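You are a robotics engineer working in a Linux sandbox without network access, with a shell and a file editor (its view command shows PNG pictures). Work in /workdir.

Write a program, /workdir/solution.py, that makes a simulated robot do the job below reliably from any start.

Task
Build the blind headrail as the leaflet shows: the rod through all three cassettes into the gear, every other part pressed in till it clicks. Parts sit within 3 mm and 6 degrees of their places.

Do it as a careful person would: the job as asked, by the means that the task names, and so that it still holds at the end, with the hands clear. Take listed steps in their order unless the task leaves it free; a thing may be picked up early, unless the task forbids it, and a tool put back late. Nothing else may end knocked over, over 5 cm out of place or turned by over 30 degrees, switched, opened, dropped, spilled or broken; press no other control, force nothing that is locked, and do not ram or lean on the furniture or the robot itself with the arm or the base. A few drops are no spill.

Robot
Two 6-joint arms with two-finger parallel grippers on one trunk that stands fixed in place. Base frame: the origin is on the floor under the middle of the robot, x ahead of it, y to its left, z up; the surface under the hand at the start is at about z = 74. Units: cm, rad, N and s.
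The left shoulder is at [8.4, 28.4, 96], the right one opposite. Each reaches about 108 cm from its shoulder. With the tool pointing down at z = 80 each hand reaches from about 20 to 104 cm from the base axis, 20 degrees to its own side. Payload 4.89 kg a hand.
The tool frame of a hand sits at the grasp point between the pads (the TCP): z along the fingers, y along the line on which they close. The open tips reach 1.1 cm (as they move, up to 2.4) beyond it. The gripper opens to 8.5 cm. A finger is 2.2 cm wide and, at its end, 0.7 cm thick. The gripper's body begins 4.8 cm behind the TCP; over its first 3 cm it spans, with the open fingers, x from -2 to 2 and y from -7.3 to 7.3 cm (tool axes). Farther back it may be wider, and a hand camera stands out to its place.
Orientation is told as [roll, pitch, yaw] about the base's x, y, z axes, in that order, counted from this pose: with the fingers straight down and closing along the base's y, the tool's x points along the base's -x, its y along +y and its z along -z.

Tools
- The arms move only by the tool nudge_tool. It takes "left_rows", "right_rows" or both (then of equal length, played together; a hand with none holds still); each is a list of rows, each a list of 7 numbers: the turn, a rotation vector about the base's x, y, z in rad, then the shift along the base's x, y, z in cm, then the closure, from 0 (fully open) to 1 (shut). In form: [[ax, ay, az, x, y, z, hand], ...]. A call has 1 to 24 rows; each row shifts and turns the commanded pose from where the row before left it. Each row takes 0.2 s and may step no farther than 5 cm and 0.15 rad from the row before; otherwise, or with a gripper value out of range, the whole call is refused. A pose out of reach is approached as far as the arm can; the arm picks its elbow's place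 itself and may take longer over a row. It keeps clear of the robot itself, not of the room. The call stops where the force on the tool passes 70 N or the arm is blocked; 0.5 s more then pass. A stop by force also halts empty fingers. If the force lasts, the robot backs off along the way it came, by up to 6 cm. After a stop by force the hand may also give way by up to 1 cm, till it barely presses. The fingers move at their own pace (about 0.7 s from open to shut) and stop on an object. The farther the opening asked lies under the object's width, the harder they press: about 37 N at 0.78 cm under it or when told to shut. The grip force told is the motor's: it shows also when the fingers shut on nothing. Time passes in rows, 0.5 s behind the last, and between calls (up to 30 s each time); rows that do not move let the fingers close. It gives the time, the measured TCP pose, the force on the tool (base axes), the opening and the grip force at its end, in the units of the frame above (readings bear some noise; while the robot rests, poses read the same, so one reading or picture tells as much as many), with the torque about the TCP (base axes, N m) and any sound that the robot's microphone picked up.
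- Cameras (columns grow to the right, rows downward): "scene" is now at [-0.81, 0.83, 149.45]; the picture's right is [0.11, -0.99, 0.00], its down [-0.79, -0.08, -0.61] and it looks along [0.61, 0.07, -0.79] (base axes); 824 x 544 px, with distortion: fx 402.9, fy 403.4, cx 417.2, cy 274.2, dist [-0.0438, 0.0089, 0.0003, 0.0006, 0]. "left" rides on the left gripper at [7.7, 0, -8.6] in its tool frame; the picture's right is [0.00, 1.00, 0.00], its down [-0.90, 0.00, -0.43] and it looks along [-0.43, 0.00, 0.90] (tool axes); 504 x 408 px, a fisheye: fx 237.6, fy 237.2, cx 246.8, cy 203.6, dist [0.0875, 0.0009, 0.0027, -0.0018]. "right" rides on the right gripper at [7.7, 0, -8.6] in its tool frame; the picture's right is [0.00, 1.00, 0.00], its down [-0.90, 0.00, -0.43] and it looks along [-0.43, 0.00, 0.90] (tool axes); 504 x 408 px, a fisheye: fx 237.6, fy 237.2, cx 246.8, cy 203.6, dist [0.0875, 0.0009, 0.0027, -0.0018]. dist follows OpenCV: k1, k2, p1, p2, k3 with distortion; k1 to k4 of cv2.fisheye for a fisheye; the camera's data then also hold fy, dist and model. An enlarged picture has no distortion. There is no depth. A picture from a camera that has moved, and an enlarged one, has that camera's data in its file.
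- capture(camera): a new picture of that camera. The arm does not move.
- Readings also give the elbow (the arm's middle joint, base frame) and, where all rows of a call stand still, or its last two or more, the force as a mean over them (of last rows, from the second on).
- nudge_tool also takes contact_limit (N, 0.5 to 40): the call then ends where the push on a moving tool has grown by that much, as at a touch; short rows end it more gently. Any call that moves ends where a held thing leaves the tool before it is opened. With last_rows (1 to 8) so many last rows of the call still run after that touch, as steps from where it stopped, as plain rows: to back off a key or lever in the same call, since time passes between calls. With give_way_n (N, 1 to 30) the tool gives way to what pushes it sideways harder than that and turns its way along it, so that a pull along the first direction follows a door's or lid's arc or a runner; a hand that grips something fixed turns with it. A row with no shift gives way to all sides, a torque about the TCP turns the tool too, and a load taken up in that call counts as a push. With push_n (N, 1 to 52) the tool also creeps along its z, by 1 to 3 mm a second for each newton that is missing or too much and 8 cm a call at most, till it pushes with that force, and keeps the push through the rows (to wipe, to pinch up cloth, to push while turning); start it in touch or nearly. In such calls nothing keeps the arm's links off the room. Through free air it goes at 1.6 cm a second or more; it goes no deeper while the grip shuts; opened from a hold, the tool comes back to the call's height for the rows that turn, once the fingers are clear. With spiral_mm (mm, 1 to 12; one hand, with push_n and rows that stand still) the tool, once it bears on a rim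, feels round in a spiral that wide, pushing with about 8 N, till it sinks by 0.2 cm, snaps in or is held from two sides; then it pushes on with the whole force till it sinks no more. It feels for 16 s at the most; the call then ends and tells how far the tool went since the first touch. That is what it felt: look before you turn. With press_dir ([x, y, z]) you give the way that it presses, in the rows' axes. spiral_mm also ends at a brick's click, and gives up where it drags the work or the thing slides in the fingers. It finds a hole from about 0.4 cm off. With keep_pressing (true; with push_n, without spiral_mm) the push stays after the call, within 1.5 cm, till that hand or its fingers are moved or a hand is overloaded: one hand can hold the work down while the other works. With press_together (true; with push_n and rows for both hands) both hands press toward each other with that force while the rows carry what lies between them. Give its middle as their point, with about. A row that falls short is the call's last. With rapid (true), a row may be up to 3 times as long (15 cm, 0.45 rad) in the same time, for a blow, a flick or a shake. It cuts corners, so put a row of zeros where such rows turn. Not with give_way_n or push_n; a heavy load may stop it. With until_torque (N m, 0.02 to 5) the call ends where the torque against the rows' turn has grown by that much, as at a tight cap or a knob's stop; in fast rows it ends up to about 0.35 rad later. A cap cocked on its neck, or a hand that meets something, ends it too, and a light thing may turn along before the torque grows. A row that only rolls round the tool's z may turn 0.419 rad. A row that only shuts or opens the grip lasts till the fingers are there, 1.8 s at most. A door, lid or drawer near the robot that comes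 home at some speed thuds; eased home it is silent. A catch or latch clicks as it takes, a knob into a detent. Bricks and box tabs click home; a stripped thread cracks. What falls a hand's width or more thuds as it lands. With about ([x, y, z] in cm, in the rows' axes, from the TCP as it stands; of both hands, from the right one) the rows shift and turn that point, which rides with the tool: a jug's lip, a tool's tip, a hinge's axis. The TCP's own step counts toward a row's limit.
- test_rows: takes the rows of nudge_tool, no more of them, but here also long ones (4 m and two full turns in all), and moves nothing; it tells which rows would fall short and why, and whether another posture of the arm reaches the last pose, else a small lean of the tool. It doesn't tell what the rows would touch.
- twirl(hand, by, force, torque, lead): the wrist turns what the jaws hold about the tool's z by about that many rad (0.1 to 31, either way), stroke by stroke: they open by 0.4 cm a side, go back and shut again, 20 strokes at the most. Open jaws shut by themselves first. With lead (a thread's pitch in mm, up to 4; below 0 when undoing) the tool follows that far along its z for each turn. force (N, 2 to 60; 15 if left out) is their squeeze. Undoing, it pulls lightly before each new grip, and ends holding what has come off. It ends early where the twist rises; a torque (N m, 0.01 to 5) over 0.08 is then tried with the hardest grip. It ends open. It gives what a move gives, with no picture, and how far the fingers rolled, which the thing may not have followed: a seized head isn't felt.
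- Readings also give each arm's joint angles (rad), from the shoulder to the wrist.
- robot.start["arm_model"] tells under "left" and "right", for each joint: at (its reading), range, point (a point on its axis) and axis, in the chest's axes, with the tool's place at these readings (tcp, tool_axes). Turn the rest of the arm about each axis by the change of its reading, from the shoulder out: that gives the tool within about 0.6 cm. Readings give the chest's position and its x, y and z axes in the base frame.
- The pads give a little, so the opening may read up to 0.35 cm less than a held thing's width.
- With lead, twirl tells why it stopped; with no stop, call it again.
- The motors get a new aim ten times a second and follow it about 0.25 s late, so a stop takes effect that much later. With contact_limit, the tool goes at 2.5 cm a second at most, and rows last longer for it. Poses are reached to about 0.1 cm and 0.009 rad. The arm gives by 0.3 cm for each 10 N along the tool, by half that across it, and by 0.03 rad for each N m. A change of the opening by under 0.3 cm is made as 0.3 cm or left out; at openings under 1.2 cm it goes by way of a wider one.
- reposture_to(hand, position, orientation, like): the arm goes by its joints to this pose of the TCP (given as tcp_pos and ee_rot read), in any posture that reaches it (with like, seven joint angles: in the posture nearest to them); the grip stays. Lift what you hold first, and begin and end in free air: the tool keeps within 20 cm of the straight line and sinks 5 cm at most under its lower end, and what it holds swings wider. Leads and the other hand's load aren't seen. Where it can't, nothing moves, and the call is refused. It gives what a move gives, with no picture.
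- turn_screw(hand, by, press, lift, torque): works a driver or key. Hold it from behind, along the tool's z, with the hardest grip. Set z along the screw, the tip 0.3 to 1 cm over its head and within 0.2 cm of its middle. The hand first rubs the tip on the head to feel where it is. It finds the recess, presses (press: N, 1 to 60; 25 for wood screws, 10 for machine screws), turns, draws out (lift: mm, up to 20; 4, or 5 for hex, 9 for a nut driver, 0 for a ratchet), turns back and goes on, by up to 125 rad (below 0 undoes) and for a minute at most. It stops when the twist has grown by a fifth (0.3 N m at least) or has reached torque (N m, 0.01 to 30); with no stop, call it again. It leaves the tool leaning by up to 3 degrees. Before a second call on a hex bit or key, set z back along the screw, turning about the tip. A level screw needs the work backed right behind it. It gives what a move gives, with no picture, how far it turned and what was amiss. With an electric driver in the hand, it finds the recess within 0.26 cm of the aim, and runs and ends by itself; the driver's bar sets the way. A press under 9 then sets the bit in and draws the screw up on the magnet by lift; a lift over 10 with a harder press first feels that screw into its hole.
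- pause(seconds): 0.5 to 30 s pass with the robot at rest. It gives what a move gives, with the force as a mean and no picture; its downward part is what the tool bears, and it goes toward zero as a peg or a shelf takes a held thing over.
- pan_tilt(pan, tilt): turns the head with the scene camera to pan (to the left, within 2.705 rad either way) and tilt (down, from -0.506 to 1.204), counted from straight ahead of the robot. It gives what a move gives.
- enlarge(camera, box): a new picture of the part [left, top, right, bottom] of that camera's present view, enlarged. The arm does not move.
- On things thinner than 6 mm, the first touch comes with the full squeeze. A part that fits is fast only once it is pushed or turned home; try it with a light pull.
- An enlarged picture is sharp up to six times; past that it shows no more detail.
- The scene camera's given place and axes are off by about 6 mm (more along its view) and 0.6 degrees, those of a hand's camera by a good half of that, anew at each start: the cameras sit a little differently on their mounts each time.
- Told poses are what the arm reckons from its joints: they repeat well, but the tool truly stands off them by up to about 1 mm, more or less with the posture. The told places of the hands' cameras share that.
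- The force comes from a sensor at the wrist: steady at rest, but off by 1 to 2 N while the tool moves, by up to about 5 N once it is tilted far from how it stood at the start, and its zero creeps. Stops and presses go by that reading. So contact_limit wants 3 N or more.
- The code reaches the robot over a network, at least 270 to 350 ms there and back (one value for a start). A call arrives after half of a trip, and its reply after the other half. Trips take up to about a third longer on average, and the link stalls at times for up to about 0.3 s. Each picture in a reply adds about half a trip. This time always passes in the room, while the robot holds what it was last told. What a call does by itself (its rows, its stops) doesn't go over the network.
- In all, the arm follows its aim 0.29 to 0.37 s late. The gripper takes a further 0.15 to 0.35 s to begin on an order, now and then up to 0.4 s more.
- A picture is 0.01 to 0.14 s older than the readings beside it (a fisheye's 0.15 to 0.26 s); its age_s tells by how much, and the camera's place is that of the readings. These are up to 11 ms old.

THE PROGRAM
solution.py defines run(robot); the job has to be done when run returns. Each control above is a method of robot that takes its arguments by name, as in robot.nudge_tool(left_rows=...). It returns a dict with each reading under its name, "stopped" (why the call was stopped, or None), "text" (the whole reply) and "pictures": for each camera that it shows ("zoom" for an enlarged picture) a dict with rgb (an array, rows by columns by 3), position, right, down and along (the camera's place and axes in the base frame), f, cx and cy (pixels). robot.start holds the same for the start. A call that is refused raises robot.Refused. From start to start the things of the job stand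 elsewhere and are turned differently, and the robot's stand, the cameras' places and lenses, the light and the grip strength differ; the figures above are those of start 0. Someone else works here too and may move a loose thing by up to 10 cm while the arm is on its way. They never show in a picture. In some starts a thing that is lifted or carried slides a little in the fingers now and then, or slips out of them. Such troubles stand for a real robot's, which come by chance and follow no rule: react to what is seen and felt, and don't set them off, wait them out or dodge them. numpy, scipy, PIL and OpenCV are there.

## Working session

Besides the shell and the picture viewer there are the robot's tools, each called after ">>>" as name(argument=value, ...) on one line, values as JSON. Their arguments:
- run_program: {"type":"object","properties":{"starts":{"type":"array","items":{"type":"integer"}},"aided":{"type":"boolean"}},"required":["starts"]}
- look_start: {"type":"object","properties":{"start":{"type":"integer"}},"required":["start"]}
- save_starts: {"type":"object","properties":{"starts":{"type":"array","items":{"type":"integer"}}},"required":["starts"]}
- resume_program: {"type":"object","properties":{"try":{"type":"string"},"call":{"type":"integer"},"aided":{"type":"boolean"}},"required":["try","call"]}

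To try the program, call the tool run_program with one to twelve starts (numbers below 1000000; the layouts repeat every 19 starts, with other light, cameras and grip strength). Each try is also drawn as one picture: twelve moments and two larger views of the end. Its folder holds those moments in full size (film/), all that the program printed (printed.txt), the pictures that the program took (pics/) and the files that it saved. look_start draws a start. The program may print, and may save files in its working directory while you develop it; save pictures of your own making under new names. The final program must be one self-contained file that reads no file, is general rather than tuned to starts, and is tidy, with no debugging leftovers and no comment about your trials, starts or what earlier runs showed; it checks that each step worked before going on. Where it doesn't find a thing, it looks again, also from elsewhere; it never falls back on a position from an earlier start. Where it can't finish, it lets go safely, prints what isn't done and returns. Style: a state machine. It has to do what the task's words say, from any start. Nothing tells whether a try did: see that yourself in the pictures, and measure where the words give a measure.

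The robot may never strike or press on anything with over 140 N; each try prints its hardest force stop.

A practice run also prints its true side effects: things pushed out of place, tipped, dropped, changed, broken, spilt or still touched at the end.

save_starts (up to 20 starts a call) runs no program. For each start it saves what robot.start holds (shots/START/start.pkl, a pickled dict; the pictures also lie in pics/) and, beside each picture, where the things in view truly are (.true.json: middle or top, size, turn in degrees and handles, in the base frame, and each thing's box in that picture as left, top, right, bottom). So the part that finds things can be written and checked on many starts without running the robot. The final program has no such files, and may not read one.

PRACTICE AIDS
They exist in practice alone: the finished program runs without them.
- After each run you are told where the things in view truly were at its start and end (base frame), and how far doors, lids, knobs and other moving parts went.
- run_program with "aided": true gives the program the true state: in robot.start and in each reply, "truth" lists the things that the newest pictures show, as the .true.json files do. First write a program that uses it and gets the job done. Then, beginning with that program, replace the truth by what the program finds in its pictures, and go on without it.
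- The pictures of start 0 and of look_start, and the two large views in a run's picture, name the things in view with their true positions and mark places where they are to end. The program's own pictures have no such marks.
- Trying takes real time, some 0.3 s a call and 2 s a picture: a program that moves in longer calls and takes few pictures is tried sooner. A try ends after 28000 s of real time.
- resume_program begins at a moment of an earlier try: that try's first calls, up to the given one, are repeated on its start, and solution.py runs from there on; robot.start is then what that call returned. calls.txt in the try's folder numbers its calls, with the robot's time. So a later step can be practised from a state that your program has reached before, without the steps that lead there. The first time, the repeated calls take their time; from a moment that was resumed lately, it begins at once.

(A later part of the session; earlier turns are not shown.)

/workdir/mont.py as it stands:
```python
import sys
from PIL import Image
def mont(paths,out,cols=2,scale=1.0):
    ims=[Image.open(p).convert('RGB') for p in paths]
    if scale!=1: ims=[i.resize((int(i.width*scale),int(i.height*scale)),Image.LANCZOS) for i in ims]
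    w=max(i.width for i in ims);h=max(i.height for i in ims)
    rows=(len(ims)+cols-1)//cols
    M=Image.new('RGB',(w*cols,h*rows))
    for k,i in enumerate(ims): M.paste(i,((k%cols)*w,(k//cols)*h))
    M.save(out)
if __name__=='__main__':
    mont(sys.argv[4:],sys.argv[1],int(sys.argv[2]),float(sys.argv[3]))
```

```bash
cd /workdir; d=$(ls -d runs/*|tail -1); cut -c1-420 $d/out.txt; python3 mont.py /tmp/a.png 4 .6 $(ls $d/pics/*_zoom.png)
```

```text
   [2] t=3.0 r 9  [42.0, -47.02, 104.03] [0.002, 0.0, 0.0] F [0.9, 0.0, 0.1] w 8.53 0.0  
   [3] t=5.0 l 3  [54.27, 13.76, 101.97] [0.0, 0.0, -0.002] F [0.5, -0.7, -0.8] w 5.51 0.0  
   [5] t=11.2 l 24  [54.5, 40.39, 83.45] [0.286, -0.504, 2.854] F [1.3, -0.2, -1.5] w 5.51 0.0  
   [6] t=12.9 l 3  [54.52, 42.6, 81.91] [0.159, -0.602, 3.119] F [1.0, -0.6, -1.0] w 5.51 0.0  
travel True
   [7] enlarge {'camera': 'left', 'box': [194, 156, 298, 263]} 
   [8] t=16.6 l 11 {'contact_limit': 6} [51.63, 41.94, 77.92] [0.159, -0.602, 3.117] F [1.6, -0.3, -0.9] w 5.51 0.1  
   [9] t=18.8 l 3  [51.64, 41.94, 77.93] [0.159, -0.602, 3.117] F [1.4, -0.2, -1.1] w 3.48 38.0  
   [10] t=21.0 l 6  [51.63, 41.93, 83.96] [0.159, -0.607, 3.117] F [1.1, -0.2, -2.7] w 3.48 37.7  
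   [11] enlarge {'camera': 'left', 'box': [173, 177, 322, 310]} 
   [13] t=27.7 l 24  [62.69, 36.41, 82.73] [0.293, 0.897, 0.389] F [0.9, -0.7, -3.0] w 3.48 38.2  
   [14] t=29.3 l 3  [63.64, 35.94, 82.62] [-0.002, 0.96, 0.006] F [0.8, -0.8, -2.4] w 3.48 38.0  
yaw -90
   [15] t=31.1 l 4  [63.52, 35.93, 79.12] [0.0, 0.96, 0.006] F [1.5, -0.4, -2.6] w 3.48 38.5  
   [16] t=34.1 l 11 {'contact_limit': 4} [63.51, 35.96, 78.53] [0.0, 0.962, 0.007] F [1.9, -0.7, -1.3] w 3.48 37.7 stopped in row 11 (left hand): the force on the tool changed by as much as was asked; the commanded pose now lies on the row's line, as far along as the tool got ["stopped in row 11 (left hand): the force on the tool changed by as much as was asked; the commanded pose now lies on the row's line, as far a
   [17] t=36.0 l 3  [63.51, 35.96, 78.53] [0.0, 0.962, 0.007] F [1.9, -0.8, -1.8] w 4.99 0.2  
   [18] t=37.8 l 4  [66.02, 35.89, 82.21] [0.0, 0.96, 0.007] F [1.2, -0.7, -2.0] w 4.99 0.1  
   [19] enlarge {'camera': 'left', 'box': [197, 178, 301, 283]} 
   [20] enlarge {'camera': 'scene', 'box': [200, 150, 650, 380]} 
[{'name': 'winder gear', 'centre': [62.1, 36.0, 77.2], 'size': [3.5, 3.4, 4.6], 'yaw': -89.0, 'tilt': 0, 'foot_top_z': [74.9, 79.5]}, {'name': 'cord cassette', 'centre': [43.3, -33.8, 76.3], 'size': [5.2, 2.8, 4.2], 'yaw': -97.0, 'tilt': 90, 'foot_top_z': [74.9, 77.7]}, {'name': 'cord cassette', 'centre': [56.8, -27.4, 76.3], 'size': [5.2, 2.8, 4.2], 'yaw': 68.0, 'tilt': 90, 'foot_top_z': [74.9, 77.7]}, {'name': 'cor
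   [21] t=40.7 l 3  [66.01, 35.9, 82.21] [0.0, 0.962, 0.007] F [1.2, -0.6, -1.8] w 5.39 0.1  
   [23] t=45.3 l 16  [62.07, 35.96, 85.78] [0.002, 0.002, -1.567] F [0.7, -1.6, -0.1] w 5.39 0.0  
   [24] t=48.7 l 12 {'contact_limit': 6} [62.09, 35.95, 80.77] [0.002, 0.002, -1.567] F [0.8, 0.4, -0.1] w 5.39 0.0  
   [25] t=50.1 l 2  [62.01, 35.94, 80.74] [0.0, 0.002, -1.567] F [1.0, -0.8, 0.5] w 5.39 0.1  
   [26] t=51.5 l 2  [62.0, 36.04, 80.76] [0.0, 0.002, -1.567] F [0.7, -1.1, 0.9] w 5.39 0.1  
   [27] t=53.7 l 3  [62.0, 36.04, 80.78] [0.002, 0.002, -1.567] F [0.5, -1.2, 0.5] w 3.39 37.0  
   [28] t=55.7 l 5  [62.07, 35.97, 86.78] [0.0, 0.002, -1.567] F [0.8, -0.5, -1.0] w 3.39 37.6  
   [30] t=58.2 l 5  [56.34, 25.73, 86.23] [0.002, 0.002, -1.567] F [0.9, 0.0, -0.1] w 3.39 38.3  
   [31] t=59.7 l 3  [56.21, 25.74, 84.26] [0.0, 0.002, -1.567] F [0.2, -0.4, -0.9] w 3.39 37.5  
   [32] t=61.1 l 2  [56.22, 25.74, 84.27] [0.0, 0.002, -1.567] F [0.6, -0.2, -1.0] w 3.39 36.9  
   [33] t=62.5 l 2  [56.34, 25.77, 84.11] [0.002, 0.002, -1.567] F [0.4, -0.9, -0.1] w 3.39 37.8  
   [34] t=63.9 l 2  [56.23, 25.77, 84.23] [0.0, 0.002, -1.567] F [0.6, -0.5, -0.2] w 3.39 37.8  
   [35] enlarge {'camera': 'left', 'box': [184, 153, 311, 301]} 
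   [36] t=66.7 l 6 {'contact_limit': 10} [56.26, 25.77, 83.97] [0.0, 0.002, -1.567] F [0.9, -0.9, 3.1] w 3.39 37.4  
   [37] t=68.8 l 5 {'contact_limit': 10} [56.28, 25.76, 83.97] [-0.003, 0.004, -1.567] F [1.3, -1.1, 1.5] w 3.39 37.1 stopped in row 5 (left hand): the force on the tool changed by as much as was asked; the commanded pose now lies on the row's line, as far along as the tool got ["stopped in row 5 (left hand): the force on the tool changed by as much as was asked; the commanded pose now lies on the row's line, as far 
G2 [56.25  25.75  81.029]
   [38] t=70.5 l 4  [56.29, 25.76, 83.96] [-0.007, 0.003, -1.567] F [0.3, -0.7, 5.6] w 3.39 37.2  
   [39] t=72.4 l 4  [56.31, 25.76, 83.96] [-0.009, 0.003, -1.567] F [-0.4, -0.8, 10.3] w 3.39 37.7  
   [40] t=74.2 l 4  [56.31, 25.73, 83.96] [-0.012, 0.005, -1.567] F [-1.9, -0.8, 15.1] w 3.39 37.5  
   [41] t=76.0 l 4  [56.34, 25.73, 83.95] [-0.016, 0.005, -1.567] F [-2.9, -0.5, 19.8] w 3.39 37.6  
   [42] t=77.7 l 4  [56.41, 25.74, 83.9] [-0.01, 0.005, -1.567] F [-1.0, -0.6, 24.3] w 3.39 37.5  
   [43] t=79.5 l 4  [56.51, 25.74, 83.81] [-0.009, 0.005, -1.567] F [0.5, -0.1, 26.8] w 3.45 38.0  
   [44] enlarge {'camera': 'left', 'box': [187, 148, 299, 284]} 
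   [45] t=82.8 l 3  [56.51, 25.74, 83.82] [-0.009, 0.005, -1.567] F [0.4, -1.0, 0.3] w 4.87 0.0  
   [46] t=84.8 l 5  [56.29, 25.76, 87.69] [-0.007, 0.005, -1.567] F [1.2, -0.3, -0.9] w 4.87 0.0  
   [47] enlarge {'camera': 'scene', 'box': [290, 240, 400, 310]} 
[{'name': 'winder gear', 'centre': [56.8, 25.6, 80.0], 'size': [3.5, 3.4, 4.6], 'yaw': -91.0, 'tilt': 13, 'foot_top_z': [77.3, 82.6]}, {'name': 'cord cassette', 'centre': [43.3, -33.8, 76.3], 'size': [5.2, 2.8, 4.2], 'yaw': -97.0, 'tilt': 90, 'foot_top_z': [74.9, 77.7]}, {'name': 'cord cassette', 'centre': [56.8, -27.4, 76.3], 'size': [5.2, 2.8, 4.2], 'yaw': 68.0, 'tilt': 90, 'foot_top_z': [74.9, 77.7]}, {'name': 'co
```

View /tmp/a.png

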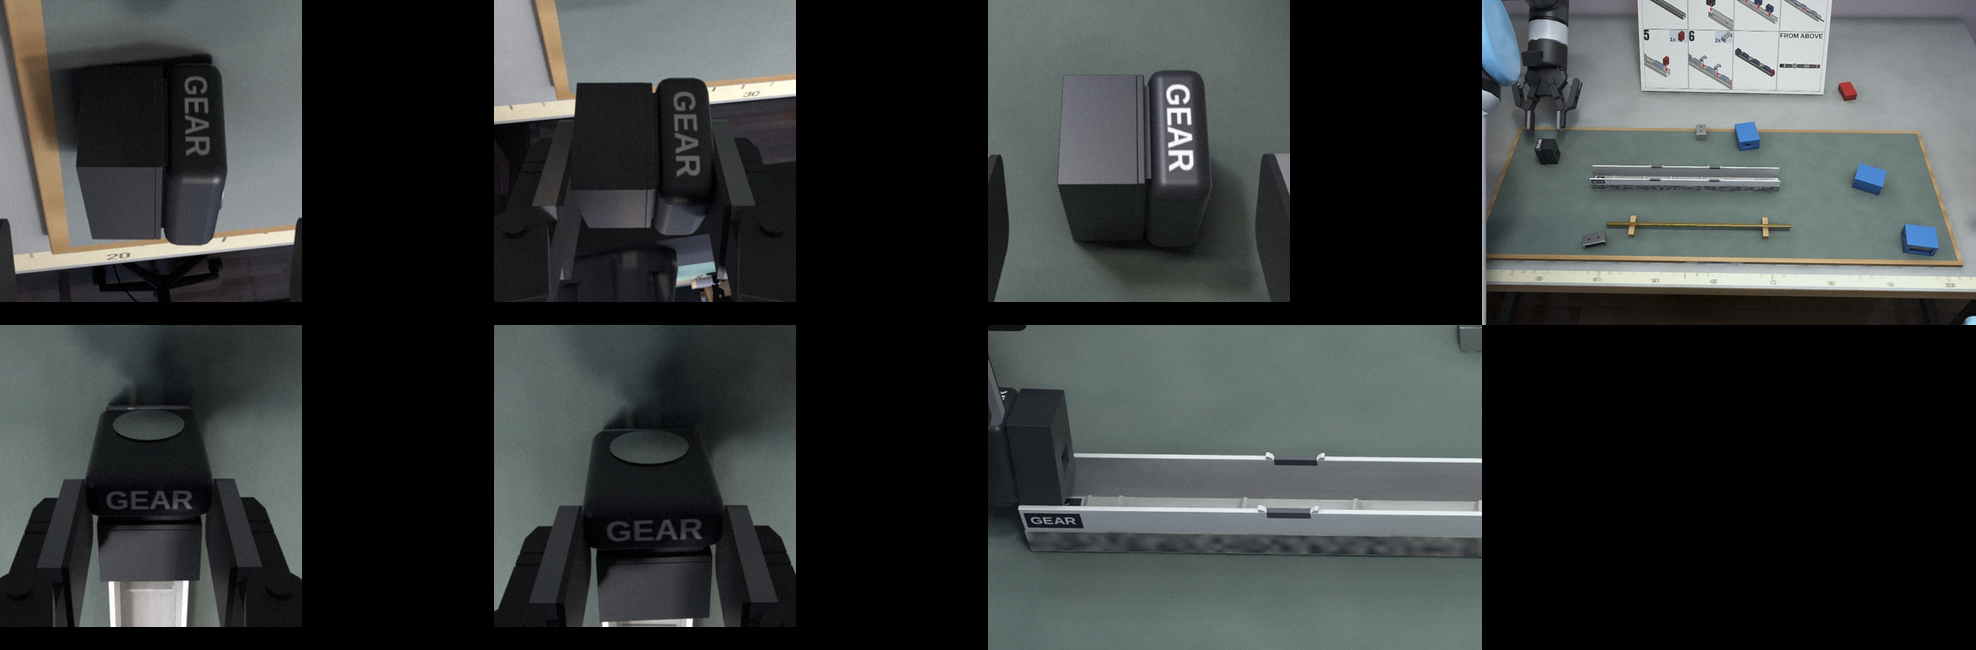

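```bash
cd /workdir && wc -l src/*.py exp/*.py && cat src/a_geom.py src/b_shape.py src/c_view.py
```

```text
   97 src/a_geom.py
   62 src/b_shape.py
  162 src/c_view.py
  136 src/e_hand.py
  162 src/f_arm.py
   67 exp/base0.py
   59 exp/e1.py
   28 exp/logger.py
  773 total
import functools
import itertools
from dataclasses import dataclass, field

import cv2
import numpy as np
from scipy.optimize import least_squares
from scipy.spatial.transform import Rotation

# ----------------------------------------------------------------------------------------------
# Geometry. A pose is a 4 x 4 matrix; lengths are in cm.
# ----------------------------------------------------------------------------------------------

X, Y, Z = np.eye(3)


def pose(R=None, p=None):
    T = np.eye(4)
    if R is not None:
        T[:3, :3] = R
    if p is not None:
        T[:3, 3] = p
    return T


def rot(axis, degrees):
    return Rotation.from_rotvec(np.asarray(axis, float) * np.radians(degrees)).as_matrix()


def rotvec(R):
    return Rotation.from_matrix(R[:3, :3]).as_rotvec()


def twist(v):
    """The pose for a shift v[:3] and a rotation vector v[3:]."""
    return pose(cv2.Rodrigues(np.array(v[3:6], float))[0], v[:3])


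def inv(T):
    return pose(T[:3, :3].T, -T[:3, :3].T @ T[:3, 3])


def apply(T, points):
    return np.asarray(points, float) @ T[:3, :3].T + T[:3, 3]


def shifted(T, d):
    return pose(T[:3, :3], T[:3, 3] + d)


def unit(v):
    v = np.asarray(v, float)
    return v / np.maximum(np.linalg.norm(v, axis=-1, keepdims=True), 1e-9)


def angle(a, b):
    """The angle between two directions, in degrees."""
    return float(np.degrees(np.arccos(np.clip(unit(a) @ unit(b), -1, 1))))


def heading(v):
    return float(np.degrees(np.arctan2(v[1], v[0])))


def turn_between(A, B):
    """The angle between two orientations, in degrees."""
    return float(np.degrees(np.linalg.norm(rotvec(A[:3, :3].T @ B[:3, :3]))))


def aligning(a, b):
    """The least rotation that takes direction a to direction b."""
    return rot(unit(np.cross(a, b)), angle(a, b))


def corners(box):
    return np.array(list(itertools.product(*zip(*box))), float)


def box_distance(points, T, box):
    """The signed distance of points from a box (low corner, high corner) at pose T."""
    low, high = np.asarray(box, float)
    q = np.abs(apply(inv(T), points) - (low + high) / 2) - (high - low) / 2
    return np.linalg.norm(np.maximum(q, 0), axis=-1) + np.minimum(q.max(-1), 0)


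def hidden_by(eye, points, boxes, shrink=0.03):
    """Which points are hidden from the eye by one of the boxes (all in one frame)."""
    hidden = np.zeros(len(points), bool)
    ray = points - eye
    ray = np.where(np.abs(ray) < 1e-9, 1e-9, ray)
    for low, high in boxes:
        a = (np.add(low, shrink) - eye) / ray
        b = (np.subtract(high, shrink) - eye) / ray
        enter, leave = np.minimum(a, b).max(1), np.maximum(a, b).min(1)
        hidden |= (enter < leave) & (enter < 1) & (leave > 0)
    return hidden


# ----------------------------------------------------------------------------------------------
# Shapes: solid boxes, and points along the edges and marks that a camera can see.
# ----------------------------------------------------------------------------------------------

class Shape:
    """Each edge point has a tangent, the normals of its two faces and a rounding radius."""

    def __init__(self, spacing=0.2):
        self.spacing = spacing
        self.boxes = []
        self.samples = np.zeros((0, 13))

    def add(self, points, tangents, face_a, face_b, radius=0.0):
        n = len(points)
        columns = [np.broadcast_to(c, (n, 3)) for c in (points, tangents, face_a, face_b)]
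        self.samples = np.vstack([self.samples, np.hstack(columns + [np.full((n, 1), radius)])])

    def line(self, a, b, face_a, face_b=None, radius=0.0):
        a, b = np.array(a, float), np.array(b, float)
        n = max(1, round(np.linalg.norm(b - a) / self.spacing))
        points = a + (np.arange(n)[:, None] + 0.5) / n * (b - a)
        self.add(points, unit(b - a), face_a, face_a if face_b is None else face_b, radius)

    def box(self, low, high, radius=0.0, edges=True):
        self.boxes.append((np.add(low, radius), np.subtract(high, radius)))
        span = np.array(self.boxes[-1])
        for along in range(3 if edges else 0):
            j, k = (along + 1) % 3, (along + 2) % 3
            for side_j, side_k in itertools.product((0, 1), repeat=2):
                a, b = span.copy()
                a[j] = b[j] = span[side_j, j]
                a[k] = b[k] = span[side_k, k]
                self.line(a, b, np.eye(3)[j] * (2 * side_j - 1), np.eye(3)[k] * (2 * side_k - 1),
                          radius)

    def circle(self, centre, normal, radius):
        u = np.roll(normal, 1)
        v = np.cross(normal, u)
        t = np.linspace(0, 2 * np.pi, max(12, round(6.3 * radius / self.spacing)), False)[:, None]
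        self.add(centre + radius * (np.cos(t) * u + np.sin(t) * v),
                 np.cos(t) * v - np.sin(t) * u, normal, normal)

    def rectangle(self, centre, normal, half_u, half_v):
        ring = [np.add(centre, a * np.array(half_u) + b * np.array(half_v))
                for a, b in ((1, 1), (1, -1), (-1, -1), (-1, 1))]
        for a, b in zip(ring, ring[1:] + ring[:1]):
            self.line(a, b, normal)

    def seen_from(self, eye):
        """The edge points and tangents that show from a point in the shape's frame."""
        points, tangents, face_a, face_b, radius = np.split(self.samples, [3, 6, 9, 12], axis=1)
        sight = unit(eye - points)
        a, b = (sight * face_a).sum(1), (sight * face_b).sum(1)
        shows = np.where(radius[:, 0] > 0, a * b < 0, np.maximum(a, b) > 0.12)
        shows &= np.abs((sight * tangents).sum(1)) < 0.97
        outward = unit(np.cross(tangents, sight))
        outward *= np.sign((outward * (face_a + face_b)).sum(1, keepdims=True))
        points = (points + radius * outward)[shows]
        free = ~hidden_by(eye, points, self.boxes)
        return points[free], tangents[shows][free]


# ----------------------------------------------------------------------------------------------
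# Pictures, and fitting a shape's edges to them.
# ----------------------------------------------------------------------------------------------

def camera_pose(picture):
    axes = np.column_stack([picture[k] for k in ("right", "down", "along")])
    return pose(Rotation.from_matrix(axes).as_matrix(), picture["position"])


def sample(image, uv):
    uv = uv.astype(np.float32)
    flat = uv.reshape(-1, uv.shape[-2], 2)
    values = cv2.remap(image, flat[..., 0], flat[..., 1], cv2.INTER_LINEAR)
    return values.reshape(uv.shape[:-1] + image.shape[2:])


class View:
    """An enlarged (pinhole) picture. blinds are (pose, boxes) of things that hide others."""

    def __init__(self, picture, correction, blinds=()):
        self.rgb = np.asarray(picture["rgb"])[..., :3]
        self.told = camera_pose(picture)
        self.pose = self.told @ correction
        self.f = picture["f"]
        self.centre = np.array([picture["cx"], picture["cy"]]) - 0.5
        self.size = np.array(self.rgb.shape[1::-1])
        self.blinds = list(blinds)
        self.smooth = cv2.GaussianBlur(self.rgb.astype(np.float32), (0, 0), 1.1)
        level = np.sqrt(cv2.GaussianBlur(self.smooth.mean(2), (0, 0), 8) + 10)[..., None]
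        self.gradient = [cv2.Sobel(self.smooth, cv2.CV_32F, *d) / level for d in ((1, 0), (0, 1))]
        self.noise = float(np.median(np.linalg.norm(self.gradient[0], axis=2))) + 1e-4

    @property
    def eye(self):
        return self.pose[:3, 3]

    def project(self, points, camera=None):
        q = apply(inv(self.pose if camera is None else camera), points)
        return self.centre + self.f * q[..., :2] / np.maximum(q[..., 2:], 1e-3)

    def rays(self, uv):
        xy = (np.asarray(uv, float) - self.centre) / self.f
        return np.concatenate([xy, np.ones_like(xy[..., :1])], -1) @ self.pose[:3, :3].T

    def on_plane(self, uv, z):
        rays = self.rays(uv)
        return self.eye + rays * ((z - self.eye[2]) / rays[..., 2:])

    def scale(self, point):
        """Pixels per cm at a point."""
        return self.f / max((point - self.eye) @ self.pose[:3, 2], 1.0)

    def shows(self, points, border=3):
        uv = self.project(points)
        free = ((uv > border) & (uv < self.size - 1 - border)).all(-1)
        for T, boxes in self.blinds:
            free &= ~hidden_by(apply(inv(T), self.eye), apply(inv(T), points), boxes, 0.0)
        return free

    def edges(self, shape, T, border=3):
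        """The visible edge points of a shape: own coordinates, pixels and normals in the picture."""
        points, tangents = shape.seen_from(apply(inv(T), self.eye))
        free = self.shows(apply(T, points), border)
        points, tangents = points[free], tangents[free]
        uv = self.project(apply(T, points))
        along = unit(self.project(apply(T, points + 0.02 * tangents)) - uv)
        return points, uv, along[:, ::-1] * (1, -1)

    def contrast(self, uv, normals, offsets):
        """The gradient across each edge point, in units of the noise, at offsets along its normal."""
        along = normals[:, ::-1] * (1, -1)
        line = uv[:, None] + offsets[None, :, None] * normals[:, None]
        total = 0
        for step in (-2.5, 0, 2.5):
            at = line + step * along[:, None]
            total = total + sum(sample(g, at) * normals[:, None, k:k + 1]
                                for k, g in enumerate(self.gradient))
        return np.linalg.norm(total, axis=2) / (3 * self.noise)


@dataclass
class Matches:
    """Edge points of a shape, and the lines on which a view shows them."""
    view: View
    points: np.ndarray
    uv: np.ndarray
    normals: np.ndarray
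    weights: np.ndarray

    def misses(self, T, camera=None):
        return ((self.view.project(apply(T, self.points), camera) - self.uv) * self.normals).sum(1)


def evidence(contrast):
    """From 0 for noise to 1 for a clear edge."""
    return contrast ** 2 / (contrast ** 2 + 9.0)


def match(view, shape, T, reach):
    """Finds for each edge point the best edge within reach (cm)."""
    points, uv, normals = view.edges(shape, T)
    if len(points) < 4:
        return None
    half = int(np.clip(reach * view.scale(apply(T, points.mean(0))), 2, 30)) + 1
    offsets = np.arange(-half, half + 1.0)
    contrast = view.contrast(uv, normals, offsets)
    inner = contrast[:, 1:-1]
    peaks = (inner >= contrast[:, :-2]) & (inner > contrast[:, 2:])
    merit = peaks * evidence(inner) * inner ** 0.2 * np.exp(-0.9 * (offsets[1:-1] / half) ** 2)
    rows, best = np.arange(len(uv)), merit.argmax(1)
    a, b, c = (contrast[rows, best + k] for k in range(3))
    found = offsets[best + 1] + np.clip((a - c) / np.minimum(2 * (a - 2 * b + c), -1e-6), -0.5, 0.5)
    return Matches(view, points, uv + found[:, None] * normals, normals,
                   evidence(b) * peaks[rows, best])


def refine(views, shape, T, spread, reaches=(0.4, 0.25, 0.15, 0.08), frame=None):
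    """Fits a pose. spread: how far it may go along (cm) and about (rad) the axes of frame."""
    axes = np.eye(3) if frame is None else frame[:3, :3]
    spread = np.asarray(spread, float)

    def moved(v):
        v = v * spread
        return pose(cv2.Rodrigues(axes @ v[3:])[0] @ T[:3, :3], T[:3, 3] + axes @ v[:3])

    v = np.zeros(6)
    for reach in reaches:
        found = [m for m in (match(view, shape, moved(v), reach) for view in views) if m]
        if not found:
            break
        soft = np.concatenate([np.full(len(m.uv), max(0.7, reach * m.view.scale(T[:3, 3]) / 4))
                               for m in found])
        weights = np.concatenate([m.weights for m in found]) / soft ** 2 / 4

        def misses(v):
            at = moved(v)
            return np.concatenate([m.misses(at) for m in found])

        now = misses(v)
        slope = np.column_stack([(misses(v + 1e-2 * e) - now) / 1e-2 for e in np.eye(6)])
        step = np.zeros(6)
        for _ in range(4):
            w = weights / (1 + ((now + slope @ step) / soft) ** 2) ** 2
            step = -np.linalg.solve((slope.T * w) @ slope + np.eye(6), (slope.T * w) @ now + v)
        v = v + step
    return moved(v)


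def support(views, shape, T):
    """The share of the shape's visible edge points that lie on an edge in the views."""
    values = []
    for view in views:
        points, uv, normals = view.edges(shape, T)
        if len(uv) >= 4:
            step = max(1.0, 0.03 * view.scale(apply(T, points.mean(0))))
            contrast = view.contrast(uv, normals, step * np.array([-1.0, 0, 1, -4, 4]))
            on, beside = contrast[:, :3].max(1), contrast[:, 3:].min(1)
            values.append(evidence(np.maximum(on - beside, 0)))
    values = np.concatenate(values) if values else np.zeros(0)
    return float(values.sum() / (len(values) + 10))
```

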